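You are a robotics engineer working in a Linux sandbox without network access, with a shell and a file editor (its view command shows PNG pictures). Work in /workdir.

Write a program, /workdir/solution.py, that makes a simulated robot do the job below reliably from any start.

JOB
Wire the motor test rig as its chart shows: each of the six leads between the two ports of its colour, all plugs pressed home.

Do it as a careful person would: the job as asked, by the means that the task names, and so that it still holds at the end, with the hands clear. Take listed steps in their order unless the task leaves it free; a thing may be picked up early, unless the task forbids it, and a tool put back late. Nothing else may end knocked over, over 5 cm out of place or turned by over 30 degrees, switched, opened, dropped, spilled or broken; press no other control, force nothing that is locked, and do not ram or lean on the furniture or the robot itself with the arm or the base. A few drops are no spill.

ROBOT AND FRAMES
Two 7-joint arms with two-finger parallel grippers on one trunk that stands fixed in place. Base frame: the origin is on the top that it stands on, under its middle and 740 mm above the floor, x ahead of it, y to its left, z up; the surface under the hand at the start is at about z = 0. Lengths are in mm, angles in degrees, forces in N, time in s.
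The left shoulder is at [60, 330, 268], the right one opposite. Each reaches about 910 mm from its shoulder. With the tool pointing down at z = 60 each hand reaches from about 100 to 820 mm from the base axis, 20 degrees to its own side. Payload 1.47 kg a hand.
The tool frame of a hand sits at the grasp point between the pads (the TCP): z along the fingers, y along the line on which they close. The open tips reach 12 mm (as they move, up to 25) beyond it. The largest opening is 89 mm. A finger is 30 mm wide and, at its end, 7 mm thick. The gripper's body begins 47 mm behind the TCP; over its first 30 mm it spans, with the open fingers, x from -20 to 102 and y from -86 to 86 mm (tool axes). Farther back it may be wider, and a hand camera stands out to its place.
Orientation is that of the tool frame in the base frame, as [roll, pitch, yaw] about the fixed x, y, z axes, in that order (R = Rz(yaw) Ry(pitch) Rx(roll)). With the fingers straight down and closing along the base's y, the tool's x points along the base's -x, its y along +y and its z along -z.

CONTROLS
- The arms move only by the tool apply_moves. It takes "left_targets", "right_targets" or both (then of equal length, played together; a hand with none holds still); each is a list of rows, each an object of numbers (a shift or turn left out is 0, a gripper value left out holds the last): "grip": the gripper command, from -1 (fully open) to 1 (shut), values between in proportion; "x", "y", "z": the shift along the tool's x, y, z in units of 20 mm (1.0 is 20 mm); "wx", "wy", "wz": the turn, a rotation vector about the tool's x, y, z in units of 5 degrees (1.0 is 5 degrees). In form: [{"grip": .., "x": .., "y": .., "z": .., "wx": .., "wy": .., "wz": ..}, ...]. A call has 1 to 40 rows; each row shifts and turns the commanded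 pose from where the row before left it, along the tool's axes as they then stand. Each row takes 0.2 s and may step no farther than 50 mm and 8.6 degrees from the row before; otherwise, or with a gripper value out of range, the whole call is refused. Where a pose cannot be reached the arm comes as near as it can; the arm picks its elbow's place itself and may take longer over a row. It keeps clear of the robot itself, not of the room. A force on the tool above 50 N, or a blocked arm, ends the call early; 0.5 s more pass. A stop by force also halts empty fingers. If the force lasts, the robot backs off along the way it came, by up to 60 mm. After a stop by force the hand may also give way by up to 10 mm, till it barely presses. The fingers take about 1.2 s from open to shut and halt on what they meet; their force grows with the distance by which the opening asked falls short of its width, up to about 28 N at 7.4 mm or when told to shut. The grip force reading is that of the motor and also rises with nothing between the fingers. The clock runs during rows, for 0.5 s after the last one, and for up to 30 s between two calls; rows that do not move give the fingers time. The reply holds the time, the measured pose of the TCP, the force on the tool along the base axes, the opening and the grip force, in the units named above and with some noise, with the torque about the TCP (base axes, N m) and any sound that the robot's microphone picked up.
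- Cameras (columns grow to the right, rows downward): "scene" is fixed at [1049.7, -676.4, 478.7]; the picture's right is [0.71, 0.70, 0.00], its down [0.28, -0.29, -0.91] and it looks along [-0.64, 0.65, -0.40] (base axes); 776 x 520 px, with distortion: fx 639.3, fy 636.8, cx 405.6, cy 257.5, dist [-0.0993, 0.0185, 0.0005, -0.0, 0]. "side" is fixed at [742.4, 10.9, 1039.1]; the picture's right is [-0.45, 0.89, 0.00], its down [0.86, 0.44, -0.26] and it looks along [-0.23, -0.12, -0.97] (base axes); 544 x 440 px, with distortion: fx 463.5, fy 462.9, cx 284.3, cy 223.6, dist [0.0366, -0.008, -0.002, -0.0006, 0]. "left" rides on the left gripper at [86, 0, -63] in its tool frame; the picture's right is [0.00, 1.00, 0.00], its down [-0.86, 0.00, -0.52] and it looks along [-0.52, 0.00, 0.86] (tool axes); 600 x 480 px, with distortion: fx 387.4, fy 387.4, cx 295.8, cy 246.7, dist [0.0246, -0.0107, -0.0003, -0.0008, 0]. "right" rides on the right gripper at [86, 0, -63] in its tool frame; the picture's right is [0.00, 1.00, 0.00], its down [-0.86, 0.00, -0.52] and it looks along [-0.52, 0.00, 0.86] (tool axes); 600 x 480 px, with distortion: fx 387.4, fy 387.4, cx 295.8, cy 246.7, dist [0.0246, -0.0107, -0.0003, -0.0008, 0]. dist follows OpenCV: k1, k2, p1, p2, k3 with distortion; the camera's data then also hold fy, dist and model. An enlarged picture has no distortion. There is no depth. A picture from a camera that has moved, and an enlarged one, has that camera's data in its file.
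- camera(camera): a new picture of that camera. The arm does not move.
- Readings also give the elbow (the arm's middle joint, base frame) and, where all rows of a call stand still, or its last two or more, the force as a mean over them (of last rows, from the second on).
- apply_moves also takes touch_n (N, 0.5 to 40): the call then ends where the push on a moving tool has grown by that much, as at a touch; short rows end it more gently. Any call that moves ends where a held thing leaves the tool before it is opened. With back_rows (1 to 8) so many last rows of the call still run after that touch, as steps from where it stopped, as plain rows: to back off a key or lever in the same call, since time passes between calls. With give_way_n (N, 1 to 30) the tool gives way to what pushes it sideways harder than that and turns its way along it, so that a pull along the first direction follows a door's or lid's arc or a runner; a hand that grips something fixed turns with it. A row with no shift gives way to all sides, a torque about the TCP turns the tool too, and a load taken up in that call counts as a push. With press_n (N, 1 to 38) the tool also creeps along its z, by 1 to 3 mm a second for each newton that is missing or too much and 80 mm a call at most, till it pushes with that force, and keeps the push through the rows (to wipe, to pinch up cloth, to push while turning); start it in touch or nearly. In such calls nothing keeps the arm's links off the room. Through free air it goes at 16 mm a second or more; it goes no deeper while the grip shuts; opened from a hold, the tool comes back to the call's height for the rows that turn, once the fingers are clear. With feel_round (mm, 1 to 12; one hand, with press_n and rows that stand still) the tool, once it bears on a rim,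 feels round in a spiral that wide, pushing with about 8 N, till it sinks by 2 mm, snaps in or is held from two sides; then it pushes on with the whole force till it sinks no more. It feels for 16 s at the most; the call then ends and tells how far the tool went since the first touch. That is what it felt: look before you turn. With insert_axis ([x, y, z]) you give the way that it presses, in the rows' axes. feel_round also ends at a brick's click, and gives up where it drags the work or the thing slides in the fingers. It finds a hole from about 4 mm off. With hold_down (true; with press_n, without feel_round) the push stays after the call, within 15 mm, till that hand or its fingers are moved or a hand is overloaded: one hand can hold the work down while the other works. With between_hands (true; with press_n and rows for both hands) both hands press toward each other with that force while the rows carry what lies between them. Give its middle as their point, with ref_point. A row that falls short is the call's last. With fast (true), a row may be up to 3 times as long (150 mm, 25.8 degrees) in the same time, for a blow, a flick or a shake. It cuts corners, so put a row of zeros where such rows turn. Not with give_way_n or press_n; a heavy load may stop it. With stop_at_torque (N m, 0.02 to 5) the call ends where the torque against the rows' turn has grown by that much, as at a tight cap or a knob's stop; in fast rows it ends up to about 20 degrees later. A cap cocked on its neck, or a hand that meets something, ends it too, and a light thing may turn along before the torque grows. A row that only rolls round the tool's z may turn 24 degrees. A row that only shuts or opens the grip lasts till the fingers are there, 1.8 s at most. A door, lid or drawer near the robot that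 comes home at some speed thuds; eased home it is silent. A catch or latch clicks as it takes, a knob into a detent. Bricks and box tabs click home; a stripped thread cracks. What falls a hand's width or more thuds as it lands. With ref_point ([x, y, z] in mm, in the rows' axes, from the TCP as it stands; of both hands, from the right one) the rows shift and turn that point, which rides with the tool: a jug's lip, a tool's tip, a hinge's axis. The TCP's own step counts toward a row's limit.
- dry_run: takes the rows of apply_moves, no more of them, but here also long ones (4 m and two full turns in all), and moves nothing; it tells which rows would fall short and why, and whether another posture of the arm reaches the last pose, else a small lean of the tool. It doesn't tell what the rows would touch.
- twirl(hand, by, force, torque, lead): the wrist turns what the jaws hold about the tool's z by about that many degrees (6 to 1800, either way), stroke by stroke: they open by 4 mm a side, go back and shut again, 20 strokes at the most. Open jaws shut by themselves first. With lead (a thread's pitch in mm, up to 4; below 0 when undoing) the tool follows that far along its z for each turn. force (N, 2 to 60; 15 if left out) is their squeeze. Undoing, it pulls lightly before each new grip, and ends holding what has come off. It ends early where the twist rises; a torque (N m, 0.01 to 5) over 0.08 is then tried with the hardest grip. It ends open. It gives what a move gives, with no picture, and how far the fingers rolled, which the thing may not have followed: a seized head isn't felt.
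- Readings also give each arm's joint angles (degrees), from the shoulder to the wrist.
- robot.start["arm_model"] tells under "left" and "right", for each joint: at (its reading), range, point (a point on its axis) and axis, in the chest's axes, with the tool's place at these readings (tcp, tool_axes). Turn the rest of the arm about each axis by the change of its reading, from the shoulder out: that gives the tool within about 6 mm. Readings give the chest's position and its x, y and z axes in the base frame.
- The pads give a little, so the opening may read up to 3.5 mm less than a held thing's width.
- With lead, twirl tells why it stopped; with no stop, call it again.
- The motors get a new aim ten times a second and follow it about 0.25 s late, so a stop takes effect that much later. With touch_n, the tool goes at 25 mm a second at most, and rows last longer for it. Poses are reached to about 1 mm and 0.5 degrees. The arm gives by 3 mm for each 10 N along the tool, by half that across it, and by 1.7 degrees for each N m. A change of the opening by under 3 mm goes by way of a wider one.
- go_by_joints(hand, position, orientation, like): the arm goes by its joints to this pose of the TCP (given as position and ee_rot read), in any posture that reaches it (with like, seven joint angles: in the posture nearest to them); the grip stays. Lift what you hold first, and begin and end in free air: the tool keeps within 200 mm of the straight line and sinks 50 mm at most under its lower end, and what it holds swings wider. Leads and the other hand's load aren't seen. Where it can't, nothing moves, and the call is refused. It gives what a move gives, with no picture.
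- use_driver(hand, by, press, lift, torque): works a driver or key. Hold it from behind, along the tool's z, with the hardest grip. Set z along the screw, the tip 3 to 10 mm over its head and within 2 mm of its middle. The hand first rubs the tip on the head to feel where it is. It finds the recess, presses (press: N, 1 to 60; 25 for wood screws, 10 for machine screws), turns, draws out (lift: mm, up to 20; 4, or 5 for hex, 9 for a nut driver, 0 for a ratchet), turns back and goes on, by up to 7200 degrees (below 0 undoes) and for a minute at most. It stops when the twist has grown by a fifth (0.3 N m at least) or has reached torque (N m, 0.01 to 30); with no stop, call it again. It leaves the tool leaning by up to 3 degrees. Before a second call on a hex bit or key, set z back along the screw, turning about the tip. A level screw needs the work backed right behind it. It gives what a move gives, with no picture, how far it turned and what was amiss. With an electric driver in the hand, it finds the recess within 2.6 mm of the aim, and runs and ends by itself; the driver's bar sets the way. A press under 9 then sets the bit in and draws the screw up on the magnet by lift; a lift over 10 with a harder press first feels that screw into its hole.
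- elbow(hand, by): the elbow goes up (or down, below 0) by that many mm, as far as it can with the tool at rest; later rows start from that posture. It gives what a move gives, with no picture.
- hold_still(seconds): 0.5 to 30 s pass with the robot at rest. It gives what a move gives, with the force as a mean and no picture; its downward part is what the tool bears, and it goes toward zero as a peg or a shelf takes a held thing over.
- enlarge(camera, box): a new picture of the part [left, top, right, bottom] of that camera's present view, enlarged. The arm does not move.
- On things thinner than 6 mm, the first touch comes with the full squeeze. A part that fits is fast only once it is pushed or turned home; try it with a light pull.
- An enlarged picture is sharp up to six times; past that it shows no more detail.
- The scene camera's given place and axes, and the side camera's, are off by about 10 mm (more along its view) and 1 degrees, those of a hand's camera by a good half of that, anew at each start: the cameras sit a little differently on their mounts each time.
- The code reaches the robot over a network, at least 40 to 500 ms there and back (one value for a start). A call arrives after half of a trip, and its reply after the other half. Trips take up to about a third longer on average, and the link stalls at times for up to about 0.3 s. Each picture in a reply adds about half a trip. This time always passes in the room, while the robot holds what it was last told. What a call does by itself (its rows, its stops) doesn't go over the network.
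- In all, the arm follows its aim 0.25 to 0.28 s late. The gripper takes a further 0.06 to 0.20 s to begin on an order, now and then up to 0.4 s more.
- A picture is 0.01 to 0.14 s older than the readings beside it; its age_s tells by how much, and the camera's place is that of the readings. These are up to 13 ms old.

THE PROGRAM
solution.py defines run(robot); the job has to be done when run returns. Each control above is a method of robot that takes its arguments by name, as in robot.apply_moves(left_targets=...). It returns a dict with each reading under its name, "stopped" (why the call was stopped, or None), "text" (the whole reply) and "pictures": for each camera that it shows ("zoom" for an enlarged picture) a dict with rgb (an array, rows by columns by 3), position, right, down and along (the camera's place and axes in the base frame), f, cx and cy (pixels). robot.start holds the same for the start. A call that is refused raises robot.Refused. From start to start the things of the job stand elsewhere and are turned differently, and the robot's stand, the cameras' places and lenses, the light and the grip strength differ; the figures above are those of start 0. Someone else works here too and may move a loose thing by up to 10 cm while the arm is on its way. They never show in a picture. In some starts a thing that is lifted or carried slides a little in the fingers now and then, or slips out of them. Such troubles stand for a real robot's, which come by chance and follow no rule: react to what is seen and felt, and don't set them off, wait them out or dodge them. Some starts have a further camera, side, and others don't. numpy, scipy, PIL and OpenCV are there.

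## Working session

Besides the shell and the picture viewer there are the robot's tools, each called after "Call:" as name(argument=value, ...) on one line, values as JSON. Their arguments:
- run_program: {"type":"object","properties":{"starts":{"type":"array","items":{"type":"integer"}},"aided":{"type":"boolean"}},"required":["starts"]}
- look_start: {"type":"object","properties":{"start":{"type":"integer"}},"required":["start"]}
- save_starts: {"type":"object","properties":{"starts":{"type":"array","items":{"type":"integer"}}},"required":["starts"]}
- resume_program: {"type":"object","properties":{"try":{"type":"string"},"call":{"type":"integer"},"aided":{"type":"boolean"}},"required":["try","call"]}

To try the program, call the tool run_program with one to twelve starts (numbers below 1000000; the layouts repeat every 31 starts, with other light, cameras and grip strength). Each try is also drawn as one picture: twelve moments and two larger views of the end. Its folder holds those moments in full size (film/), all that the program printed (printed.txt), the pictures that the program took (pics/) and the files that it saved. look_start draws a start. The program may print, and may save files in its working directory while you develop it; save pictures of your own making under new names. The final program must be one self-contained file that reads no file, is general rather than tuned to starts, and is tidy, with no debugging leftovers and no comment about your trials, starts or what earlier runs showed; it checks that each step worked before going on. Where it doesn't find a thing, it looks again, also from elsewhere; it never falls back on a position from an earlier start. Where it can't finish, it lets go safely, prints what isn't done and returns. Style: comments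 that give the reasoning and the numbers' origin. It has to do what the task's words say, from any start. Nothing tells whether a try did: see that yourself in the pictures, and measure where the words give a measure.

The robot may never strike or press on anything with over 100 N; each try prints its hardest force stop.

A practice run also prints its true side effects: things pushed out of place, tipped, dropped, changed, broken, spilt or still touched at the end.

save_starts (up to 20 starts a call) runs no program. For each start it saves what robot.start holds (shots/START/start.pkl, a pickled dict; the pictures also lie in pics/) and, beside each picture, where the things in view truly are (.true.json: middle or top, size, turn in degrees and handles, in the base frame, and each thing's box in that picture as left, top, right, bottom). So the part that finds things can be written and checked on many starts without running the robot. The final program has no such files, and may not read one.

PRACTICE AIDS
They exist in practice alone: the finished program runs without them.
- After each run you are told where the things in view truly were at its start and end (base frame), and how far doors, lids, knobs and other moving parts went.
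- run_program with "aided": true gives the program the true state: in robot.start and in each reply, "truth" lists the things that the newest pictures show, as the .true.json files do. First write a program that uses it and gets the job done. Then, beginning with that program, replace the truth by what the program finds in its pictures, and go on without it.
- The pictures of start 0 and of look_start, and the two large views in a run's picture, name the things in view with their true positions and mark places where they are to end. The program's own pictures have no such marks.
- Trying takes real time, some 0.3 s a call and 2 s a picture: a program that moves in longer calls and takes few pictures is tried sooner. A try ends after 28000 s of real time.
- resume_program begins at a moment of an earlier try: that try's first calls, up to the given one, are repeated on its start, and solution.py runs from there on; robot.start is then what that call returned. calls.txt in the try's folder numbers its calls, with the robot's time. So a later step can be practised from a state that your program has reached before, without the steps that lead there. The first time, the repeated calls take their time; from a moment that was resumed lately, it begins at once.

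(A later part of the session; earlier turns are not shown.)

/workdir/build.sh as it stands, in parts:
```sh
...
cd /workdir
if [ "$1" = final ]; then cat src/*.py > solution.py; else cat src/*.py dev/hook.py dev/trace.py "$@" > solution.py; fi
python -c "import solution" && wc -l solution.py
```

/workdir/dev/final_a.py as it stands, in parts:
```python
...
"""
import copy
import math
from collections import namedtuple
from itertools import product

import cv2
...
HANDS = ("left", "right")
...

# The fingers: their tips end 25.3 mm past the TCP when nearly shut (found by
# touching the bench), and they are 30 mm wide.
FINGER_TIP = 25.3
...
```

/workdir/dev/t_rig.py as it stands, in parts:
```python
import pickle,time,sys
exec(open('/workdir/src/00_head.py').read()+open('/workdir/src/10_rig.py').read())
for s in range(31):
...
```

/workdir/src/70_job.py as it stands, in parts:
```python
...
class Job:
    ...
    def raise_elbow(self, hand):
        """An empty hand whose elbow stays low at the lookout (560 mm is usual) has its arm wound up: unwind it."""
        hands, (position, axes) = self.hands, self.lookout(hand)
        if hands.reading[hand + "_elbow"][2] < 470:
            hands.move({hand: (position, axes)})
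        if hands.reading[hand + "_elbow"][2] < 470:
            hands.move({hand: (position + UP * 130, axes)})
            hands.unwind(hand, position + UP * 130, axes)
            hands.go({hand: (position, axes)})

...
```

```bash
cd /workdir && sed -n 1230,1580p solution.py
```

```text
            if plug.score > 0.58:
                return plug
        return None

    def choose_side(self, colour, holder):
        """Present the free plug so that it can be taken well; gives it with the taker's azimuth."""
        hang, side = HANG_FROM_UPRIGHT if self.held[holder].plug else HANG_FROM_LEVEL, SIDE[OTHER[holder]]
        low, high = sorted(side * np.array(hang.sides))
        # After a setback the lead is turned a little, for another background and another reach.
        spin = (0, 15, -15)[self.setbacks % 3]
        if SHAPES[colour] is BANANA:
            plug = self.present(colour, holder, hang, spin)
            # A plug that hangs askew is met from the side on which it neither nears nor flees the hand.
            return plug, min(np.arange(low, high + 1), key=lambda azimuth: (
                abs(plug.axes[:, 2] @ heading(azimuth)) + abs(azimuth - side * hang.views[0][1]) / 230))
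        # A flat plug is met square, by its narrow sides.  The cable bends about the plug's
        # width, so that is across the holder, and the holder has to face the taker.
        spin += 0 if self.held[holder].plug else 40 * SIDE[holder]
        middle, reach = (low + high) / 2, (high - low) / 2
        for _ in range(3):
            plug = self.present(colour, holder, hang, spin)
            width = bearing(turn_onto(plug.axes[:, 2], -UP) @ plug.axes[:, 0])
            nod, sway = (abs(plug.axes[:, 2] @ heading(width + angle)) for angle in (90, 0))
            # Where it would near or flee the hand by over 27 degrees, its wide faces are the better grip.
            twist = wrap(width + (0 if nod > max(sway, 0.45) else 90) - middle, 180)
            if abs(twist) < reach or self.held[holder].plug:
                break
            spin = wrap(spin - twist, 180)
        # The pads square up a plug that is 25 degrees off; past that, its other pair of faces has to do.
        return plug, middle + np.clip(twist if abs(twist) < reach + 25 else wrap(twist, 90), -reach, reach)

    def hand_over(self, colour, holder):
        """Let the lead hang beside the rig and take its free plug in the plugging grip."""
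        hands, shape, taker = self.hands, SHAPES[colour], OTHER[holder]
        plug, azimuth = self.choose_side(colour, holder)
        # The fingers square up what tilt is left between them, so the hand follows only half of that.
        across = heading(azimuth + 90)
        pin = unit(plug.axes[:, 2] - 0.5 * (plug.axes[:, 2] @ across) * across)
        # Where the pin points at the hand, the cable bows towards the palm: the hand then keeps 8 degrees of its lean.
        # Where it points away, the hand follows to a lean of 60 degrees; past that its camera would reach the bench.
        nod = math.degrees(math.asin(pin @ heading(azimuth)))
        lean = min(LEAN + np.clip(nod, 0, 8), 60 + nod)
        face, axes = body_middle(plug) + 10 * pin, turn_onto(-UP, pin) @ attitude(azimuth, lean)
        hands.go({taker: carrying(face + 55 * heading(azimuth), axes)}, {taker: 44})
        hands.go({taker: carrying(face, axes)}, step=20)
        hands.settle(taker, carrying(face, axes)[0], 0.8)
        if not self.close_on(taker, shape):
            hands.grip(taker, 44)
            hands.shift(taker, 60 * heading(azimuth))
            raise Setback("the hanging plug was missed")
        self.hold_upright(taker, shape)

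    def hold_upright(self, hand, shape):
        """Note the plugging grip; the opening tells whether a flat plug is held by its faces."""
        across = np.array([0.0, 1.0, 0.0])
        if shape is FLAT and self.hands.width(hand) < (FLAT.width + FLAT.thickness) / 2:
            across = np.cross(across, GRIP_PIN)
        self.held[hand] = Hold(Plug(GRIP_FACE, np.stack([across, np.cross(GRIP_PIN, across), GRIP_PIN], axis=1)))

    def drop_end(self, hand):
        """Let one end go, so that it hangs from the other hand and can be taken anew."""
        if not self.held[hand].plug:
            # This end falls from high up to some 180 mm below the other hand: it should not strike the bench.
            self.hands.shift(OTHER[hand], UP * max(220 - self.hands.aim[OTHER[hand]][0][2], 1))
        self.let_go(hand, 30)
        apart = self.hands.aim[hand][0] - self.hands.aim[OTHER[hand]][0]
        self.hands.shift(hand, UP * 35 + 30 * heading(bearing(apart)))

    # ---- plugging

    def held_plug(self, hand):
        (position, axes), plug = self.hands.pose(hand), self.held[hand].plug
        return Plug(position + axes @ plug.face, axes @ plug.axes)

    def measure(self, colour, hand):
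        """The held plug's pose as both cameras see it, as it may have slid or turned between the pads."""
        shape, (position, axes), guess = SHAPES[colour], self.hands.pose(hand), self.held_plug(hand)
        views = [self.hands.look(camera, guess.face, 28) for camera in HANDS]
        slides = [np.zeros(3)] + [9 * axes @ heading(angle)[[0, 2, 1]] for angle in range(0, 360, 60)]
        plug = guess._replace(score=0.0)
        for slide, pitch in [(slide, pitch) for pitch in (0, 13, -13, 28, -28) for slide in slides]:
            turned = turn(axes[:, 1] * pitch) @ guess.axes
            fit = refine(views, shape, Plug(body_middle(guess) + slide + 10 * turned[:, 2], turned),
                         (2.5, 0.7, 2.5), (2, 5, 2), axes)
            plug = max(plug, fit, key=lambda plug: plug.score)
            if plug.score > 0.6:
                break
        if plug.score > 0.4:
            self.held[hand] = Hold(Plug(axes.T @ (plug.face - position), axes.T @ plug.axes))
        return plug

    def plugging_attitude(self, colour, hand, across=(0, 1, 0)):
        """across is the plug's width in the tool's frame; a flat socket's slot runs along the rig's y.

        At 62 degrees the fingers fit between the plugs of a row and the hand leans away from the cable.
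        """
        if SHAPES[colour] is BANANA:
            return attitude(62 * SIDE[hand], LEAN)
        return attitude(self.rig[2] + (0 if abs(across[1]) > 0.7 else 90 * SIDE[hand]), LEAN)

    def hover(self, colour, hand):
        """Bring the held plug over its socket, with the other hand's camera (and plug) beside it."""
        other, socket = OTHER[hand], self.socket(colour, hand)
        axes = self.plugging_attitude(colour, hand, self.held[hand].plug.axes[:, 0])
        above, watching = socket + UP * 31, attitude(45 * SIDE[other], LEAN)
        holders = self.holders()
        beside = socket + ([12, 110 * SIDE[other], 60] if other in holders else [35, 135 * SIDE[other], 105])
        if other in holders:
            # Both plugs first go to where they are clear of the standing leads, which arch 100 mm over the sockets.
            over = np.array([25, 0, 100])
            self.hands.go({hand: carrying(above + over, axes), other: carrying(beside + over, watching)}, step=30)
            self.still_holding(*holders)
        self.hands.go({hand: carrying(above, axes), other: carrying(beside, watching)}, step=30)
        self.still_holding(*holders)

    def plug_in(self, colour, hand):
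        """Square the held plug up over its socket and press it home."""
        hands, shape, socket = self.hands, SHAPES[colour], self.socket(colour, hand)
        self.hover(colour, hand)
        plug = self.measure(colour, hand)
        square = turn_onto(plug.axes[:, 2], -UP)
        if shape is FLAT:
            square = turn(UP * wrap(self.rig[2] + 90 - bearing(square @ plug.axes[:, 0]), 180)) @ square
        axes = square @ hands.pose(hand)[1]
        # Leaning 5 degrees more than usual brings the camera close to the motor; the socket forgives 7 more.
        excess = max(lean_of(axes) - LEAN - 5, 0)
        axes = turn(-excess * heading(bearing(axes[:, 0]) + 90)) @ axes
        held = self.held[hand].plug
        tip = axes @ (held.face + shape.pin * held.axes[:, 2])
        fingers = FINGER_TIP * axes[2, 2] - FINGER_HALF * abs(axes[2, 0])
        # 10 mm off the pads' middle, a plug would roll out under the press; and the pin needs room to go in.
        slid = np.linalg.norm(held.face - GRIP_FACE) > 10 or fingers - tip[2] < 6
        if plug.score <= 0.4 or slid or excess > 7 or lean_of(axes) < 5:
            self.drop_end(hand)
            raise Setback("the plug does not sit right in the fingers")
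        hands.go({hand: (socket + UP * 3 - tip, axes)}, step=10)
        hands.settle(hand, socket + UP * 3 - tip, 0.5)
        self.still_holding(hand)
        start = len(hands.sounds)
        self.enter(colour, hand)
        if not self.press_home(colour, hand, start):
            raise Setback("the plug did not snap home")
        self.leave(colour, hand)

    def height_over_home(self, colour, hand):
        return self.held_plug(hand).face[2] - self.socket(colour, hand)[2]

    def enter(self, colour, hand):
        """Put the tip, now 3 mm over the socket, into it.  A tip on the rim stays put and meets some 10 N."""
        hands, pin = self.hands, SHAPES[colour].pin
        hands.move({hand: (hands.aim[hand][0] - UP * 7.5, hands.aim[hand][1])}, step=3)
        if self.height_over_home(colour, hand) > pin - 1.7:
            down = [float(v) for v in hands.aim[hand][1].T @ -UP]
            hands.send({hand: [{}] * 10}, press_n=10, feel_round=3, insert_axis=down)
            hands.aim[hand] = hands.pose(hand)
            if self.height_over_home(colour, hand) > pin - 2:
                raise Setback("the plug did not find its socket")

    def press_home(self, colour, hand, start, regrips=2):
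        """Press a plug that has entered till it snaps in; True if that was heard since the sound number start.

        The catch, 4 mm short of home, takes up to 15 N.  The arm gives by 0.43 mm
        for each N, so an aim 8 mm past home presses with 28 N there and 19 N at home.
        """
        hands = self.hands
        for regrips_left in range(regrips, -1, -1):
            depth = self.height_over_home(colour, hand) + 8 + hands.aim[hand][0][2] - hands.pose(hand)[0][2]
            hands.probe(hand, -UP * depth, 25, step=3)
            hands.wait(0.5)
            if hands.heard("snap", start) or not regrips_left:
                break
            # It binds, has slid up the fingers, or the fingers have landed: a new grip frees all three.
            self.relax(hand)
            hands.grip(hand, hands.width(hand) + 5.5)
            self.grip_standing(colour, hand, 4)
        self.relax(hand)
        return hands.heard("snap", start)

    def relax(self, hand):
        """Take the push off, or the fingers would spring down as they open."""
        self.hands.move({hand: (self.hands.pose(hand)[0], self.hands.aim[hand][1])})

    def grip_standing(self, colour, hand, height):
        """Close the open fingers on a plug that stands in its socket, that high above home."""
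        hands, shape = self.hands, SHAPES[colour]
        across = self.held[hand].plug.axes[:, 0] if self.held[hand] else (0, 1, 0)
        goal = carrying(self.socket(colour, hand) + UP * height, self.plugging_attitude(colour, hand, across))
        self.held[hand] = None
        if hands.move({hand: goal}, step=5, touch_n=6):
            raise Setback("the way to the standing plug is barred")
        hands.settle(hand, goal[0], 0.6)
        if not self.close_on(hand, shape):
            if hands.width(hand) < THINNEST:
                self.home.discard((colour, hand))
            hands.grip(hand, shape.width + 6)
            raise Setback("the standing plug was missed")
        self.hold_upright(hand, shape)

    def leave(self, colour, hand):
        """Let go of a seated plug, opening only as far as its neighbours allow, and back away."""
        self.home.add((colour, hand))
        self.let_go(hand, self.hands.width(hand) + 5.5)
        self.hands.shift(hand, -45 * self.hands.aim[hand][1][:, 2])
        self.hands.shift(hand, np.array([0, 40 * SIDE[hand], 90]))

    def reach_standing(self, colour, hand, height):
        axes = self.plugging_attitude(colour, hand)
        position = carrying(self.socket(colour, hand) + UP * height - 45 * axes[:, 2], axes)[0]
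        self.hands.go({hand: (position + [0, 40 * SIDE[hand], 100], axes), OTHER[hand]: self.lookout(OTHER[hand])},
                      {hand: SHAPES[colour].width + 8})
        self.hands.go({hand: (position, axes)})
        self.grip_standing(colour, hand, height)

    def unplug(self, colour, hand):
        """With the free end lost, the seated one is the sure handle: pull it and let the lead hang again."""
        self.reach_standing(colour, hand, 0)
        self.hands.shift(hand, UP * 25, step=4)
        if hand not in self.holders():
            raise Setback("the seated plug did not come out")
        self.home.discard((colour, hand))
        self.hands.shift(hand, UP * 240, step=25)

    # ---- the final check

    def inspect(self):
        """The plugs that were put in but aren't seen to be home, from any of three sides."""
        hands, doubts = self.hands, sorted(self.home)
        for azimuth, lean in ((60, 15), (15, 20), (85, 22)):
            # From 275 mm the finger tips clear the leads' arches by some 30 mm.
            hands.go({hand: hands.viewpoint(hand, self.at(25, RIG_MIDDLE + 75 * SIDE[hand], 45), 275,
                                            attitude(azimuth * SIDE[hand], lean)) for hand in HANDS},
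                     dict.fromkeys(HANDS, 89))
            doubts = [end for end in doubts if not self.seen_home(*end)]
            if not doubts:
                break
        return doubts

    def seen_home(self, colour, hand):
        socket = self.socket(colour, hand)
        cameras = sorted(HANDS, key=lambda camera: np.linalg.norm(self.hands.pose(camera)[0] - socket))
        return any(stands_home(self.hands.look(camera, socket + UP * 15, 30), SHAPES[colour], socket, self.rig[2])
                   for camera in cameras if self.hands.camera_now(camera).shows(socket + UP * 15, 30))

    def press_again(self, colour, hand):
        """Grip a doubtful plug and press it; one that isn't there no longer counts as put in."""
        self.reach_standing(colour, hand, 4)
        self.press_home(colour, hand, len(self.hands.sounds), regrips=0)
        self.leave(colour, hand)

    # ---- the order of the steps

    def next_step(self, colour):
        holders, seated = self.holders(), self.seated(colour)
        if seated and holders:
            self.plug_in(colour, holders[0])
        elif seated:
            self.unplug(colour, seated[0])
        elif not holders:
            self.pick(colour)
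        elif len(holders) == 1:
            self.hand_over(colour, holders[0])
        elif all(self.held[hand].plug for hand in HANDS):
            # The controller's end goes first, while there is most room round it.
            self.plug_in(colour, min(HANDS, key=lambda hand: abs(SOCKETS[colour][hand][1] - RIG_MIDDLE)))
        else:
            self.drop_end(next(hand for hand in HANDS if not self.held[hand].plug))

    def back_off(self, colour):
        """After a setback: up and clear, but never so far that the lead goes taut."""
        hands = self.hands
        hands.wait(1)
        holders = self.holders()
        tethered = len(holders) == 2 or self.seated(colour)
        for hand in sorted(HANDS, key=lambda hand: hand in holders):
            position, axes = hands.aim[hand] = hands.pose(hand)
            if hand not in holders and hands.width(hand) < 16:
                hands.grip(hand, 18)
            height = 220 if hand not in holders else 100 if tethered else 250
            if position[2] < height:
                hands.move({hand: (np.r_[position[:2], height], axes)}, step=25)
        for hand in set(HANDS) - set(holders):
            self.raise_elbow(hand)

    def put_down(self, colour):
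        """Give up a lead: lower what is held till it has next to no way to fall, and let go."""
        if len(self.holders()) == 2:
            self.let_go("left", 30)
        for hand in self.holders():
            if not self.seated(colour):
                self.hands.move({OTHER[hand]: self.lookout(OTHER[hand])})
                y = RIG_MIDDLE + 295 * SIDE[hand]
                self.hands.move({hand: (self.at(-70, y, 320), attitude(0))}, step=30)
                # The hand comes down in an arc round the free plug, so that the lead is laid out and not heaped.
                for x, z in ((-60, 215), (30, 165), (105, 55)):
                    self.hands.move({hand: (self.at(x, y, z), attitude(0))}, touch_n=3)
            self.let_go(hand, 30)
        self.back_off(colour)

    def attempt(self, colour, step, *arguments):
        """Take a step on a lead; after a setback, say why and back off."""
        try:
            step(colour, *arguments)
        except self.hands.troubles as reason:
            print(f"{colour} lead: {reason}")
            self.setbacks += 1
            self.back_off(colour)

    def wire(self, colour):
        self.setbacks, self.misses = 0, []
        while len(self.seated(colour)) < 2:
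            if self.setbacks >= MAX_SETBACKS:
                return self.put_down(colour)
            self.attempt(colour, self.next_step)

    def wire_all(self):
        """Wire, look, and mend what is amiss, in up to three rounds."""
        for rounds_left in (2, 1, 0):
            for colour in SOCKETS:
                self.wire(colour)
            self.checked = self.home - set(self.inspect())
            if len(self.checked) == len(SOCKET_POINTS) or not rounds_left:
                break
            for colour, hand in sorted(self.home - self.checked):
                self.attempt(colour, self.press_again, hand)
                self.put_down(colour)

    def report(self):
        for colour in SOCKETS:
            for hand in HANDS:
                if (colour, hand) not in self.home:
                    print(f"Not done: the {colour} lead's {hand} plug is not in its socket.")
                elif (colour, hand) not in self.checked:
                    print(f"Not sure: the {colour} lead's {hand} plug was pressed in, but not seen to be home.")
        if len(self.home & self.checked) == len(SOCKET_POINTS):
            print("Done: all twelve plugs snapped in and were seen to be home.")


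def run(robot):
    hands, job = Hands(robot), None
    for _ in range(3):
        try:
            job = job or Job(hands, survey(hands))
            job.wire_all()
            break
        except hands.troubles as reason:
            print(f"Setback: {reason}")
    if job is None:
        print("Not done: the rig could not be surveyed, so no lead is wired.")
        return
    hands.move({hand: job.lookout(hand) for hand in HANDS})
    job.report()
```

```bash
cd /workdir && ls runs | tail -30 | tr '\n' ' '; echo; ls runs/* -d | wc -l; d=$(ls -d runs/* | tail -1); echo $d; ls $d | head -20; ls $d/* | head -40; du -sh runs; df -h /workdir | tail -1
```

```text
018_start79 019_start76 020_start58 020_start59 020_start60 020_start61 021_start62 021_start63 021_start64 021_start65 021_start66 021_start68 022_start62 022_start64 022_start65 022_start68 022_start69 022_start72 023_start1023 023_start1024 023_start1026 023_start1028 023_start1029 023_start1030 023_start1031 023_start1033 023_start1037 023_start1040 023_start1046 023_start1050 
90
runs/023_start1050
calls.txt
film
film.png
pics
printed.txt
solution.py
runs/023_start1050/calls.txt
runs/023_start1050/film.png
runs/023_start1050/printed.txt
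runs/023_start1050/solution.py

runs/023_start1050/film:
00_0s.png
01_27s.png
02_68s.png
03_91s.png
04_127s.png
05_162s.png
06_227s.png
07_281s.png
08_389s.png
09_482s.png
10_634s.png
11_690s.png

runs/023_start1050/pics:
000_left.json
000_left.png
000_right.json
000_right.png
000_scene.json
000_scene.png
000_side.json
000_side.png
001_left.json
001_left.png
002_right.json
002_right.png
009_left.json
009_left.png
010_right.json
010_right.png
012_left.json
012_left.png
013_right.json
013_right.png
7.4G	runs
/dev/vda        252G  9.0G   73G  12% /
```

```bash
cd /workdir && cat dev/sum.sh; cat dev/whites.py; ls dev
```

```text
#!/bin/bash
for d in /workdir/runs/$1_start*; do echo "== ${d##*_start} $(grep -c SEATED $d/printed.txt) $(grep -E '^Done' $d/printed.txt | cut -c1-4) $(grep -o 'time [0-9.]*' $d/printed.txt) $(grep -oE "thud|pop|TRACE|press_again|unplug|grip_standing" $d/printed.txt | sort | uniq -c | tr -s ' \n' ' ')"; grep -E "lead:|^Setback" $d/printed.txt | cut -c1-90 | uniq -c; done
import sys,glob,json,cv2,numpy as np
sys.path.insert(0,'/workdir'); from mont import mont
ims=[]
for d in sorted(glob.glob(f'/workdir/runs/{sys.argv[1]}_start*')):
    calls=[l.split()[-1] for l in open(d+'/calls.txt') if l.strip()]
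    n=0
    for c in calls[-2::-1]:
        if c!='enlarge': break
        n+=1
    fs=sorted(glob.glob(d+'/pics/*zoom.png'),key=lambda f:int(f.split('/')[-1].split('_')[0]))
    pick=fs[-4:-2] if n==12 else fs[-min(n,2):] if n<12 else fs[-4:-2]
    for f in pick:
        im=cv2.imread(f); cv2.putText(im,f'{d.split("start")[-1]} n={n}',(5,40),0,1.3,(0,255,0),3); ims.append(im)
cv2.imwrite('/workdir/v/a.png',mont(ims,6,1900))
__pycache__
ba0.py
cal008.pkl
collect.py
dropw.py
env.py
few.py
final_a.py
first_white.py
force.py
hook.py
ik.py
kk.py
lib0.py
lib1.py
peek.py
skel.py
sum.sh
t_cal.py
t_chart.py
t_col.py
t_dim.py
t_hang.py
t_held.py
t_ik.py
t_lift.py
t_rig.py
t_seat.py
t_tab.py
t_top.py
t_tug.py
t_unseen.py
t_unseen2.py
trace.py
vis0.py
whites.py
x_press.py
```

```bash
cd /workdir && rm -rf src_023 && cp -r src src_023 && python3 - <<'E'
import re,glob
def sub(f,a,b):
    s=open(f).read(); assert s.count(a)==1,(f,a,s.count(a)); open(f,'w').write(s.replace(a,b))
sub('src/00_head.py','''# The fingers: their tips end 25.3 mm past the TCP when nearly shut (found by
# touching the bench), and they are 30 mm wide.''','''# The fingers are 30 mm wide.  When they are nearly shut their tips end 25.3 mm
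# past the TCP: that is the TCP's height with the tips on the bench.''')
sub('src/00_head.py','import copy\nimport math\nfrom collections import namedtuple\n','import copy\nimport math\nfrom collections import namedtuple\nfrom contextlib import suppress\n')
sub('src/70_job.py','''"""An empty hand whose elbow stays low at the lookout (560 mm is usual) has its arm wound up: unwind it."""''',
'''"""Unwind an empty hand's arm if its elbow stays low at the lookout; the plain posture has it at 560 mm."""''')
sub('src/70_job.py','''        for hand in set(HANDS) - set(holders):
            self.raise_elbow(hand)
''','''        for hand in set(HANDS) - set(holders):
            # This must not end the work on a lead that is in hand; the next search tries it again.
            with suppress(*hands.troubles):
                self.raise_elbow(hand)
''')
# even spacing between the parts
fs=sorted(glob.glob('src/*.py'))
for i,f in enumerate(fs):
    s=open(f).read().strip('\n')+'\n'
    open(f,'w').write(s+('\n\n' if i<len(fs)-1 else ''))
E
./build.sh final && diff dev/final_a.py solution.py; awk 'length>120' solution.py | wc -l; python3 - <<'E'
import re
s=open('/workdir/solution.py').read()
print(len(re.findall(r'\n\n\n\n',s)))
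L=s.split('\n')
for i,l in enumerate(L):
    if (l.startswith('def ') or l.startswith('class ') or l.startswith('# ---')) and not (L[i-1]=='' and L[i-2]==''):
        print(i+1,l[:60],'|',L[i-2][:30])
E
```

```text
1582 solution.py
13a14
> from contextlib import suppress
41,42c42,43
< # The fingers: their tips end 25.3 mm past the TCP when nearly shut (found by
< # touching the bench), and they are 30 mm wide.
---
> # The fingers are 30 mm wide.  When they are nearly shut their tips end 25.3 mm
> # past the TCP: that is the TCP's height with the tips on the bench.
264d264
< 
644a645
> 
824d824
< 
967c967
<         """An empty hand whose elbow stays low at the lookout (560 mm is usual) has its arm wound up: unwind it."""
---
>         """Unwind an empty hand's arm if its elbow stays low at the lookout; the plain posture has it at 560 mm."""
1511c1511,1513
<             self.raise_elbow(hand)
---
>             # This must not end the work on a lead that is in hand; the next search tries it again.
>             with suppress(*hands.troubles):
>                 self.raise_elbow(hand)
0
0
53 def unit(v): | # ----------------------------
159 def rig_to_base(rig, points): | # ----------------------------
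267 def solid(section, levels): | # ----------------------------
648 class Setback(Exception): | # ----------------------------
827 def find_rig(hands): | # ----------------------------
```

Call:
run_program(starts=[1025,1027,1032,1034,1035,1036,1038,1039,1041,1042,1043,1044])

```text
start 1025: the program ran to its end; ended at 866 s after 479 calls; force stops 0; side effects: none; picture: runs/024_start1025/film.png
truly, at the start (base frame, mm): red lead middle [402.0, -259.0, 3.0]; red plug middle [512.0, -276.0, 6.0], turned -99.0 degrees; red plug middle [293.0, -242.0, 6.0], turned 81.0 degrees; black lead middle [277.0, -334.0, 3.0]; black plug middle [386.0, -353.0, 6.0], turned -100.0 degrees; black plug middle [168.0, -315.0, 6.0], turned 80.0 degrees; blue lead middle [335.0, 266.0, 3.0]; blue plug middle [445.0, 270.0, 6.0], turned -88.0 degrees; blue plug middle [224.0, 263.0, 6.0], turned 92.0 degrees; yellow lead middle [388.0, 348.0, 3.0]; yellow plug middle [498.0, 349.0, 6.0], turned -90.0 degrees; yellow plug middle [277.0, 347.0, 6.0], turned 90.0 degrees; orange lead middle [335.0, 306.0, 3.0]; orange plug middle [446.0, 308.0, 6.0], turned -89.0 degrees; orange plug middle [225.0, 303.0, 6.0], turned 91.0 degrees; sensor lead middle [296.0, -286.0, 3.0]
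truly, at the end (base frame, mm): red lead middle [418.0, -55.0, 83.0]; red plug middle [413.0, -87.0, 45.0], turned -172.0 degrees; red plug middle [400.0, -39.0, 42.0], turned 15.0 degrees; black lead middle [444.0, -67.0, 103.0]; black plug middle [443.0, -87.0, 45.0], turned -156.0 degrees; black plug middle [432.0, -39.0, 42.0], turned 15.0 degrees; blue lead middle [401.0, 80.0, 95.0]; blue plug middle [386.0, 107.0, 40.0], turned 61.0 degrees; blue plug middle [398.0, 29.0, 42.0], turned 164.0 degrees; yellow lead middle [429.0, 81.0, 95.0]; yellow plug middle [414.0, 107.0, 40.0], turned 62.0 degrees; yellow plug middle [428.0, 29.0, 42.0], turned 164.0 degrees; orange lead middle [454.0, 86.0, 62.0]; orange plug middle [442.0, 107.0, 40.0], turned 63.0 degrees; orange plug middle [458.0, 29.0, 42.0], turned 164.0 degrees; sensor lead middle [448.0, 44.0, 86.0]
white lead: the hanging plug was not seen
Done: all twelve plugs snapped in and were seen to be home.

start 1027: the program ran to its end; ended at 1014 s after 606 calls; force stops 0; side effects: none; picture: runs/024_start1027/film.png
truly, at the start (base frame, mm): red lead middle [288.0, -286.0, 3.0]; red plug middle [394.0, -254.0, 6.0], turned -74.0 degrees; black lead middle [401.0, -348.0, 3.0]; black plug middle [511.0, -346.0, 6.0], turned -88.0 degrees; black plug middle [290.0, -352.0, 6.0], turned 92.0 degrees; blue lead middle [339.0, 259.0, 4.0]; blue plug middle [449.0, 255.0, 6.0], turned -91.0 degrees; blue plug middle [229.0, 264.0, 6.0], turned 88.0 degrees; yellow lead middle [369.0, 346.0, 3.0]; yellow plug middle [480.0, 347.0, 6.0], turned -90.0 degrees; yellow plug middle [259.0, 345.0, 6.0], turned 90.0 degrees; orange lead middle [403.0, 257.0, 3.0]; orange plug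 middle [510.0, 229.0, 6.0], turned -104.0 degrees; orange plug middle [296.0, 285.0, 6.0], turned 76.0 degrees; sensor lead middle [408.0, -285.0, 3.0]; white plug middle [511.0, -253.0, 5.0], turned -72.0 degrees
truly, at the end (base frame, mm): red lead middle [420.0, -58.0, 84.0]; red plug middle [413.0, -87.0, 45.0], turned -168.0 degrees; red plug middle [400.0, -39.0, 42.0], turned 14.0 degrees; black lead middle [444.0, -66.0, 103.0]; black plug middle [443.0, -87.0, 45.0], turned -157.0 degrees; black plug middle [432.0, -39.0, 42.0], turned 14.0 degrees; blue lead middle [400.0, 78.0, 96.0]; blue plug middle [386.0, 107.0, 40.0], turned 51.0 degrees; blue plug middle [398.0, 29.0, 42.0], turned 164.0 degrees; yellow lead middle [426.0, 81.0, 97.0]; yellow plug middle [414.0, 107.0, 40.0], turned 60.0 degrees; yellow plug middle [428.0, 29.0, 42.0], turned 164.0 degrees; orange lead middle [449.0, 80.0, 98.0]; orange plug middle [442.0, 107.0, 40.0], turned 177.0 degrees; orange plug middle [458.0, 29.0, 42.0], turned 162.0 degrees; sensor lead middle [454.0, 44.0, 92.0]
orange lead: the standing plug was missed
orange lead: the plug does not sit right in the fingers
white lead: the hanging plug was not seen
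Done: all twelve plugs snapped in and were seen to be home.

start 1032: the program ran to its end; ended at 768 s after 466 calls; force stops 0; side effects: none; picture: runs/024_start1032/film.png
truly, at the start (base frame, mm): red lead middle [355.0, -284.0, 10.0]; red plug middle [466.0, -291.0, 6.0], turned -93.0 degrees; red plug middle [245.0, -278.0, 6.0], turned 87.0 degrees; black lead middle [413.0, -348.0, 3.0]; black plug middle [523.0, -355.0, 6.0], turned -93.0 degrees; black plug middle [302.0, -342.0, 6.0], turned 87.0 degrees; blue lead middle [347.0, 275.0, 8.0]; blue plug middle [457.0, 269.0, 6.0], turned -93.0 degrees; blue plug middle [237.0, 281.0, 6.0], turned 87.0 degrees; yellow lead middle [452.0, 340.0, 3.0]; yellow plug middle [562.0, 333.0, 6.0], turned -94.0 degrees; yellow plug middle [341.0, 346.0, 6.0], turned 86.0 degrees; orange lead middle [439.0, 284.0, 3.0]; orange plug middle [549.0, 261.0, 6.0], turned -97.0 degrees; orange plug middle [330.0, 287.0, 6.0], turned 83.0 degrees; sensor lead middle [422.0, -295.0, 2.0]
truly, at the end (base frame, mm): red lead middle [463.0, -54.0, 93.0]; red plug middle [463.0, -87.0, 45.0], turned -180.0 degrees; red plug middle [450.0, -39.0, 42.0], turned 16.0 degrees; black lead middle [495.0, -68.0, 102.0]; black plug middle [493.0, -87.0, 45.0], turned -150.0 degrees; black plug middle [482.0, -39.0, 42.0], turned 15.0 degrees; blue lead middle [445.0, 71.0, 100.0]; blue plug middle [436.0, 107.0, 40.0], turned 18.0 degrees; blue plug middle [448.0, 29.0, 42.0], turned 163.0 degrees; yellow lead middle [477.0, 81.0, 96.0]; yellow plug middle [464.0, 107.0, 40.0], turned 63.0 degrees; yellow plug middle [478.0, 29.0, 42.0], turned 163.0 degrees; orange lead middle [492.0, 73.0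, 98.0]; orange plug middle [492.0, 107.0, 40.0], turned 19.0 degrees; orange plug middle [508.0, 29.0, 42.0], turned 159.0 degrees; sensor lead middle [499.0, 45.0, 90.0]
Done: all twelve plugs snapped in and were seen to be home.

start 1034: the program ran to its end; ended at 1057 s after 596 calls; force stops 0; side effects: none; picture: runs/024_start1034/film.png
truly, at the start (base frame, mm): red lead middle [338.0, -264.0, 3.0]; red plug middle [448.0, -266.0, 6.0], turned -91.0 degrees; red plug middle [228.0, -261.0, 6.0], turned 89.0 degrees; black lead middle [365.0, -344.0, 3.0]; black plug middle [475.0, -342.0, 6.0], turned -89.0 degrees; black plug middle [254.0, -347.0, 6.0], turned 91.0 degrees; blue lead middle [305.0, 260.0, 3.0]; blue plug middle [415.0, 250.0, 6.0], turned -95.0 degrees; blue plug middle [195.0, 270.0, 6.0], turned 85.0 degrees; yellow lead middle [315.0, 348.0, 3.0]; yellow plug middle [424.0, 330.0, 6.0], turned -99.0 degrees; yellow plug middle [206.0, 366.0, 6.0], turned 81.0 degrees; orange lead middle [373.0, 310.0, 3.0]; orange plug middle [482.0, 327.0, 6.0], turned -81.0 degrees; orange plug middle [264.0, 293.0, 6.0], turned 99.0 degrees; sensor lead middle [385.0, -304.0, 3.0]
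truly, at the end (base frame, mm): red lead middle [419.0, -58.0, 84.0]; red plug middle [413.0, -87.0, 45.0], turned -156.0 degrees; red plug middle [400.0, -39.0, 42.0], turned 15.0 degrees; black lead middle [444.0, -68.0, 103.0]; black plug middle [443.0, -87.0, 45.0], turned -156.0 degrees; black plug middle [432.0, -39.0, 42.0], turned 15.0 degrees; blue lead middle [401.0, 80.0, 95.0]; blue plug middle [386.0, 107.0, 40.0], turned 61.0 degrees; blue plug middle [398.0, 29.0, 42.0], turned 163.0 degrees; yellow lead middle [429.0, 81.0, 94.0]; yellow plug middle [414.0, 107.0, 40.0], turned 62.0 degrees; yellow plug middle [428.0, 29.0, 42.0], turned 164.0 degrees; orange lead middle [461.0, 82.0, 59.0]; orange plug middle [442.0, 107.0, 40.0], turned 63.0 degrees; orange plug middle [458.0, 29.0, 42.0], turned 164.0 degrees; sensor lead middle [448.0, 50.0, 86.0]
white lead: the hanging plug was not seen
white lead: the plug does not sit right in the fingers
Not sure: the white lead's left plug was pressed in, but not seen to be home.

start 1035: the program ran to its end; ended at 886 s after 527 calls; force stops 0; side effects: none; picture: runs/024_start1035/film.png
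truly, at the start (base frame, mm): red lead middle [375.0, -269.0, 3.0]; red plug middle [486.0, -266.0, 6.0], turned -89.0 degrees; red plug middle [265.0, -271.0, 6.0], turned 91.0 degrees; black lead middle [315.0, -337.0, 3.0]; black plug middle [424.0, -347.0, 6.0], turned -98.0 degrees; black plug middle [205.0, -317.0, 6.0], turned 82.0 degrees; blue lead middle [392.0, 250.0, 3.0]; blue plug middle [503.0, 247.0, 6.0], turned -92.0 degrees; blue plug middle [282.0, 254.0, 6.0], turned 88.0 degrees; yellow lead middle [301.0, 316.0, 8.0]; yellow plug middle [411.0, 333.0, 6.0], turned -79.0 degrees; yellow plug middle [194.0, 290.0, 6.0], turned 101.0 degrees; orange lead middle [373.0, 302.0, 3.0]; orange plug middle [483.0, 302.0, 6.0], turned -90.0 degrees; orange plug middle [262.0, 303.0, 6.0], turned 90.0 degrees; sensor lead middle [393.0, -313.0, 3.0]
truly, at the end (base frame, mm): red lead middle [420.0, -58.0, 82.0]; red plug middle [413.0, -87.0, 45.0], turned -156.0 degrees; red plug middle [400.0, -39.0, 42.0], turned 15.0 degrees; black lead middle [435.0, -71.0, 104.0]; black plug middle [443.0, -87.0, 45.0], turned -157.0 degrees; black plug middle [432.0, -39.0, 42.0], turned 17.0 degrees; blue lead middle [397.0, 74.0, 98.0]; blue plug middle [386.0, 107.0, 40.0], turned -4.0 degrees; blue plug middle [398.0, 29.0, 42.0], turned 163.0 degrees; yellow lead middle [419.0, 70.0, 100.0]; yellow plug middle [414.0, 107.0, 40.0], turned 13.0 degrees; yellow plug middle [428.0, 29.0, 42.0], turned 163.0 degrees; orange lead middle [456.0, 90.0, 70.0]; orange plug middle [442.0, 107.0, 41.0], turned 69.0 degrees; orange plug middle [458.0, 29.0, 42.0], turned 164.0 degrees; sensor lead middle [452.0, 50.0, 83.0]
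white lead: the plug did not find its socket
white lead: the plug does not sit right in the fingers
Done: all twelve plugs snapped in and were seen to be home.

start 1036: the program ran to its end; ended at 786 s after 458 calls; force stops 0; side effects: none; picture: runs/024_start1036/film.png
truly, at the start (base frame, mm): red lead middle [366.0, -265.0, 3.0]; red plug middle [477.0, -266.0, 6.0], turned -91.0 degrees; red plug middle [256.0, -263.0, 6.0], turned 89.0 degrees; black lead middle [368.0, -353.0, 3.0]; black plug middle [478.0, -353.0, 6.0], turned -90.0 degrees; black plug middle [257.0, -353.0, 6.0], turned 90.0 degrees; blue lead middle [357.0, 253.0, 3.0]; blue plug middle [467.0, 247.0, 6.0], turned -93.0 degrees; blue plug middle [246.0, 260.0, 6.0], turned 87.0 degrees; yellow lead middle [380.0, 350.0, 3.0]; yellow plug middle [490.0, 345.0, 6.0], turned -92.0 degrees; yellow plug middle [269.0, 354.0, 6.0], turned 88.0 degrees; orange lead middle [381.0, 300.0, 3.0]; orange plug middle [491.0, 306.0, 6.0], turned -87.0 degrees; orange plug middle [271.0, 294.0, 6.0], turned 93.0 degrees; sensor lead middle [334.0, -310.0, 3.0]
truly, at the end (base frame, mm): red lead middle [419.0, -57.0, 84.0]; red plug middle [413.0, -87.0, 45.0], turned -162.0 degrees; red plug middle [400.0, -39.0, 42.0], turned 14.0 degrees; black lead middle [444.0, -66.0, 103.0]; black plug middle [443.0, -87.0, 45.0], turned -156.0 degrees; black plug middle [432.0, -39.0, 42.0], turned 15.0 degrees; blue lead middle [401.0, 78.0, 96.0]; blue plug middle [386.0, 107.0, 40.0], turned 47.0 degrees; blue plug middle [398.0, 29.0, 42.0], turned 165.0 degrees; yellow lead middle [429.0, 80.0, 95.0]; yellow plug middle [414.0, 107.0, 40.0], turned 59.0 degrees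; yellow plug middle [428.0, 29.0, 42.0], turned 164.0 degrees; orange lead middle [456.0, 85.0, 63.0]; orange plug middle [442.0, 107.0, 40.0], turned 63.0 degrees; orange plug middle [458.0, 29.0, 42.0], turned 165.0 degrees; sensor lead middle [448.0, 45.0, 86.0]
Done: all twelve plugs snapped in and were seen to be home.

start 1038: the program ran to its end; ended at 678 s after 474 calls; force stops 0; side effects: none; picture: runs/024_start1038/film.png
truly, at the start (base frame, mm): red lead middle [325.0, -304.0, 3.0]; red plug middle [435.0, -299.0, 6.0], turned -88.0 degrees; red plug middle [215.0, -308.0, 6.0], turned 92.0 degrees; black lead middle [368.0, -403.0, 3.0]; black plug middle [479.0, -403.0, 6.0], turned -90.0 degrees; black plug middle [257.0, -403.0, 6.0], turned 90.0 degrees; blue lead middle [306.0, 218.0, 3.0]; blue plug middle [416.0, 222.0, 6.0], turned -88.0 degrees; blue plug middle [196.0, 214.0, 6.0], turned 92.0 degrees; yellow lead middle [388.0, 255.0, 4.0]; yellow plug middle [487.0, 204.0, 6.0], turned -115.0 degrees; yellow plug middle [287.0, 298.0, 6.0], turned 65.0 degrees; orange lead middle [374.0, 253.0, 3.0]; orange plug middle [484.0, 247.0, 6.0], turned -93.0 degrees; orange plug middle [263.0, 258.0, 6.0], turned 87.0 degrees; sensor lead middle [315.0, -355.0, 3.0]
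truly, at the end (base frame, mm): red lead middle [419.0, -108.0, 84.0]; red plug middle [413.0, -137.0, 45.0], turned -156.0 degrees; red plug middle [400.0, -89.0, 42.0], turned 14.0 degrees; black lead middle [443.0, -118.0, 102.0]; black plug middle [443.0, -137.0, 45.0], turned -155.0 degrees; black plug middle [432.0, -89.0, 42.0], turned 14.0 degrees; blue lead middle [399.0, 30.0, 96.0]; blue plug middle [386.0, 57.0, 40.0], turned 58.0 degrees; blue plug middle [398.0, -21.0, 42.0], turned 164.0 degrees; yellow lead middle [420.0, 25.0, 99.0]; yellow plug middle [414.0, 57.0, 40.0], turned 17.0 degrees; yellow plug middle [428.0, -21.0, 42.0], turned 162.0 degrees; orange lead middle [459.0, 38.0, 63.0]; orange plug middle [442.0, 57.0, 40.0], turned 58.0 degrees; orange plug middle [458.0, -21.0, 42.0], turned 163.0 degrees; sensor lead middle [449.0, -5.0, 87.0]
Done: all twelve plugs snapped in and were seen to be home.

start 1039: the program ran to its end; ended at 679 s after 456 calls; force stops 0; side effects: none; picture: runs/024_start1039/film.png
truly, at the start (base frame, mm): red lead middle [453.0, -320.0, 3.0]; red plug middle [564.0, -329.0, 6.0], turned -94.0 degrees; red plug middle [343.0, -312.0, 6.0], turned 86.0 degrees; black lead middle [418.0, -403.0, 3.0]; black plug middle [528.0, -403.0, 6.0], turned -90.0 degrees; black plug middle [307.0, -403.0, 6.0], turned 90.0 degrees; blue lead middle [355.0, 222.0, 3.0]; blue plug middle [466.0, 210.0, 6.0], turned -96.0 degrees; blue plug middle [246.0, 234.0, 6.0], turned 84.0 degrees; yellow lead middle [333.0, 269.0, 3.0]; yellow plug middle [444.0, 270.0, 6.0], turned -90.0 degrees; yellow plug middle [222.0, 268.0, 6.0], turned 90.0 degrees; orange lead middle [448.0, 253.0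, 5.0]; orange plug middle [558.0, 264.0, 6.0], turned -87.0 degrees; orange plug middle [337.0, 245.0, 7.0], turned 95.0 degrees; sensor lead middle [419.0, -354.0, 3.0]
truly, at the end (base frame, mm): red lead middle [469.0, -108.0, 84.0]; red plug middle [463.0, -137.0, 45.0], turned -156.0 degrees; red plug middle [450.0, -89.0, 42.0], turned 14.0 degrees; black lead middle [493.0, -118.0, 103.0]; black plug middle [493.0, -137.0, 45.0], turned -156.0 degrees; black plug middle [482.0, -89.0, 42.0], turned 14.0 degrees; blue lead middle [448.0, 26.0, 98.0]; blue plug middle [436.0, 57.0, 40.0], turned 12.0 degrees; blue plug middle [448.0, -21.0, 42.0], turned 165.0 degrees; yellow lead middle [478.0, 30.0, 95.0]; yellow plug middle [464.0, 57.0, 40.0], turned 60.0 degrees; yellow plug middle [478.0, -21.0, 42.0], turned 164.0 degrees; orange lead middle [516.0, 27.0, 77.0]; orange plug middle [492.0, 57.0, 40.0], turned -10.0 degrees; orange plug middle [508.0, -21.0, 42.0], turned 165.0 degrees; sensor lead middle [498.0, -5.0, 86.0]
Done: all twelve plugs snapped in and were seen to be home.

start 1041: the program ran to its end; ended at 697 s after 462 calls; force stops 0; side effects: none; picture: runs/024_start1041/film.png
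truly, at the start (base frame, mm): red lead middle [381.0, -303.0, 3.0]; red plug middle [492.0, -297.0, 6.0], turned -87.0 degrees; red plug middle [271.0, -309.0, 6.0], turned 93.0 degrees; black lead middle [337.0, -389.0, 3.0]; black plug middle [448.0, -389.0, 6.0], turned -90.0 degrees; black plug middle [227.0, -390.0, 6.0], turned 90.0 degrees; blue lead middle [297.0, 192.0, 3.0]; blue plug middle [406.0, 212.0, 6.0], turned -80.0 degrees; blue plug middle [188.0, 173.0, 6.0], turned 100.0 degrees; yellow lead middle [392.0, 297.0, 3.0]; yellow plug middle [501.0, 284.0, 6.0], turned -97.0 degrees; yellow plug middle [282.0, 311.0, 6.0], turned 83.0 degrees; orange lead middle [368.0, 249.0, 3.0]; orange plug middle [477.0, 227.0, 6.0], turned -102.0 degrees; orange plug middle [260.0, 271.0, 6.0], turned 78.0 degrees; sensor lead middle [278.0, -328.0, 3.0]
truly, at the end (base frame, mm): red lead middle [420.0, -108.0, 85.0]; red plug middle [413.0, -137.0, 45.0], turned -175.0 degrees; red plug middle [400.0, -89.0, 42.0], turned 14.0 degrees; black lead middle [444.0, -118.0, 103.0]; black plug middle [443.0, -137.0, 45.0], turned -156.0 degrees; black plug middle [432.0, -89.0, 42.0], turned 14.0 degrees; blue lead middle [401.0, 28.0, 96.0]; blue plug middle [386.0, 57.0, 40.0], turned 47.0 degrees; blue plug middle [398.0, -21.0, 42.0], turned 164.0 degrees; yellow lead middle [429.0, 30.0, 96.0]; yellow plug middle [414.0, 57.0, 40.0], turned 59.0 degrees; yellow plug middle [428.0, -21.0, 42.0], turned 163.0 degrees; orange lead middle [457.0, 37.0, 64.0]; orange plug middle [442.0, 57.0, 40.0], turned 61.0 degrees; orange plug middle [458.0, -21.0, 42.0], turned 165.0 degrees; sensor lead middle [448.0, -5.0, 86.0]
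Done: all twelve plugs snapped in and were seen to be home.

start 1042: the program ran to its end; ended at 869 s after 524 calls; force stops 0; side effects: none; picture: runs/024_start1042/film.png
truly, at the start (base frame, mm): red lead middle [411.0, -316.0, 3.0]; red plug middle [521.0, -303.0, 6.0], turned -83.0 degrees; red plug middle [302.0, -330.0, 6.0], turned 97.0 degrees; black lead middle [415.0, -398.0, 3.0]; black plug middle [525.0, -391.0, 6.0], turned -86.0 degrees; black plug middle [305.0, -405.0, 6.0], turned 94.0 degrees; blue lead middle [346.0, 231.0, 6.0]; blue plug middle [451.0, 193.0, 6.0], turned -109.0 degrees; blue plug middle [242.0, 263.0, 6.0], turned 71.0 degrees; yellow lead middle [434.0, 291.0, 3.0]; yellow plug middle [544.0, 298.0, 6.0], turned -86.0 degrees; yellow plug middle [324.0, 284.0, 6.0], turned 94.0 degrees; orange lead middle [412.0, 238.0, 3.0]; orange plug middle [522.0, 233.0, 6.0], turned -92.0 degrees; orange plug middle [301.0, 242.0, 6.0], turned 88.0 degrees; sensor lead middle [345.0, -373.0, 3.0]
truly, at the end (base frame, mm): red lead middle [470.0, -107.0, 83.0]; red plug middle [463.0, -137.0, 45.0], turned -162.0 degrees; red plug middle [450.0, -89.0, 42.0], turned 14.0 degrees; black lead middle [493.0, -116.0, 103.0]; black plug middle [493.0, -137.0, 45.0], turned -159.0 degrees; black plug middle [482.0, -89.0, 42.0], turned 15.0 degrees; blue lead middle [443.0, 24.0, 100.0]; blue plug middle [436.0, 57.0, 40.0], turned 15.0 degrees; blue plug middle [448.0, -21.0, 42.0], turned 163.0 degrees; yellow lead middle [479.0, 30.0, 96.0]; yellow plug middle [464.0, 57.0, 40.0], turned 50.0 degrees; yellow plug middle [478.0, -21.0, 42.0], turned 164.0 degrees; orange lead middle [508.0, 37.0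, 63.0]; orange plug middle [492.0, 57.0, 40.0], turned 47.0 degrees; orange plug middle [508.0, -21.0, 42.0], turned 164.0 degrees; sensor lead middle [498.0, -6.0, 86.0]
Done: all twelve plugs snapped in and were seen to be home.

start 1043: the program ran to its end; ended at 831 s after 522 calls; force stops 0; side effects: none; picture: runs/024_start1043/film.png
truly, at the start (base frame, mm): red lead middle [436.0, -325.0, 9.0]; red plug middle [546.0, -331.0, 6.0], turned -92.0 degrees; red plug middle [325.0, -322.0, 6.0], turned 88.0 degrees; black lead middle [413.0, -392.0, 3.0]; black plug middle [524.0, -389.0, 6.0], turned -88.0 degrees; black plug middle [303.0, -396.0, 6.0], turned 92.0 degrees; blue lead middle [427.0, 219.0, 3.0]; blue plug middle [537.0, 219.0, 6.0], turned -90.0 degrees; blue plug middle [316.0, 218.0, 6.0], turned 90.0 degrees; yellow lead middle [369.0, 295.0, 5.0]; yellow plug middle [478.0, 310.0, 7.0], turned -80.0 degrees; yellow plug middle [259.0, 285.0, 6.0], turned 94.0 degrees; orange lead middle [436.0, 283.0, 6.0]; orange plug middle [546.0, 297.0, 7.0], turned -84.0 degrees; orange plug middle [328.0, 263.0, 7.0], turned 102.0 degrees; sensor lead middle [380.0, -345.0, 3.0]
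truly, at the end (base frame, mm): red lead middle [470.0, -109.0, 83.0]; red plug middle [463.0, -137.0, 45.0], turned -170.0 degrees; red plug middle [450.0, -89.0, 42.0], turned 14.0 degrees; black lead middle [493.0, -117.0, 103.0]; black plug middle [493.0, -137.0, 45.0], turned -169.0 degrees; black plug middle [482.0, -89.0, 42.0], turned 15.0 degrees; blue lead middle [450.0, 30.0, 95.0]; blue plug middle [436.0, 57.0, 40.0], turned 60.0 degrees; blue plug middle [448.0, -21.0, 42.0], turned 165.0 degrees; yellow lead middle [483.0, 13.0, 79.0]; yellow plug middle [464.0, 57.0, 40.0], turned -171.0 degrees; yellow plug middle [478.0, -21.0, 42.0], turned -67.0 degrees; orange lead middle [506.0, 10.0, 98.0]; orange plug middle [492.0, 57.0, 40.0], turned -77.0 degrees; orange plug middle [508.0, -21.0, 42.0], turned -107.0 degrees; sensor lead middle [502.0, -4.0, 93.0]
yellow lead: the fingers did not close on the plug
Done: all twelve plugs snapped in and were seen to be home.

start 1044: the program ran to its end; ended at 869 s after 463 calls; force stops 0; side effects: none; picture: runs/024_start1044/film.png
truly, at the start (base frame, mm): red lead middle [339.0, -327.0, 3.0]; red plug middle [450.0, -313.0, 6.0], turned -81.0 degrees; red plug middle [232.0, -349.0, 6.0], turned 99.0 degrees; black lead middle [420.0, -398.0, 3.0]; black plug middle [530.0, -402.0, 6.0], turned -92.0 degrees; black plug middle [309.0, -395.0, 6.0], turned 88.0 degrees; blue lead middle [389.0, 195.0, 3.0]; blue plug middle [500.0, 207.0, 6.0], turned -84.0 degrees; blue plug middle [280.0, 185.0, 6.0], turned 96.0 degrees; yellow lead middle [347.0, 303.0, 3.0]; yellow plug middle [457.0, 295.0, 6.0], turned -95.0 degrees; yellow plug middle [236.0, 312.0, 6.0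], turned 85.0 degrees; orange lead middle [440.0, 279.0, 3.0]; orange plug middle [550.0, 290.0, 6.0], turned -85.0 degrees; orange plug middle [330.0, 269.0, 6.0], turned 95.0 degrees; sensor lead middle [457.0, -343.0, 3.0]
truly, at the end (base frame, mm): red lead middle [470.0, -105.0, 82.0]; red plug middle [463.0, -137.0, 45.0], turned -156.0 degrees; red plug middle [450.0, -89.0, 42.0], turned 13.0 degrees; black lead middle [494.0, -118.0, 103.0]; black plug middle [493.0, -137.0, 45.0], turned -156.0 degrees; black plug middle [482.0, -89.0, 42.0], turned 15.0 degrees; blue lead middle [451.0, 29.0, 96.0]; blue plug middle [436.0, 57.0, 40.0], turned 52.0 degrees; blue plug middle [448.0, -21.0, 42.0], turned 165.0 degrees; yellow lead middle [478.0, 31.0, 95.0]; yellow plug middle [464.0, 57.0, 40.0], turned 62.0 degrees; yellow plug middle [478.0, -21.0, 42.0], turned 164.0 degrees; orange lead middle [508.0, 38.0, 64.0]; orange plug middle [492.0, 57.0, 40.0], turned 60.0 degrees; orange plug middle [508.0, -21.0, 42.0], turned 165.0 degrees; sensor lead middle [498.0, -5.0, 86.0]
Done: all twelve plugs snapped in and were seen to be home.
```

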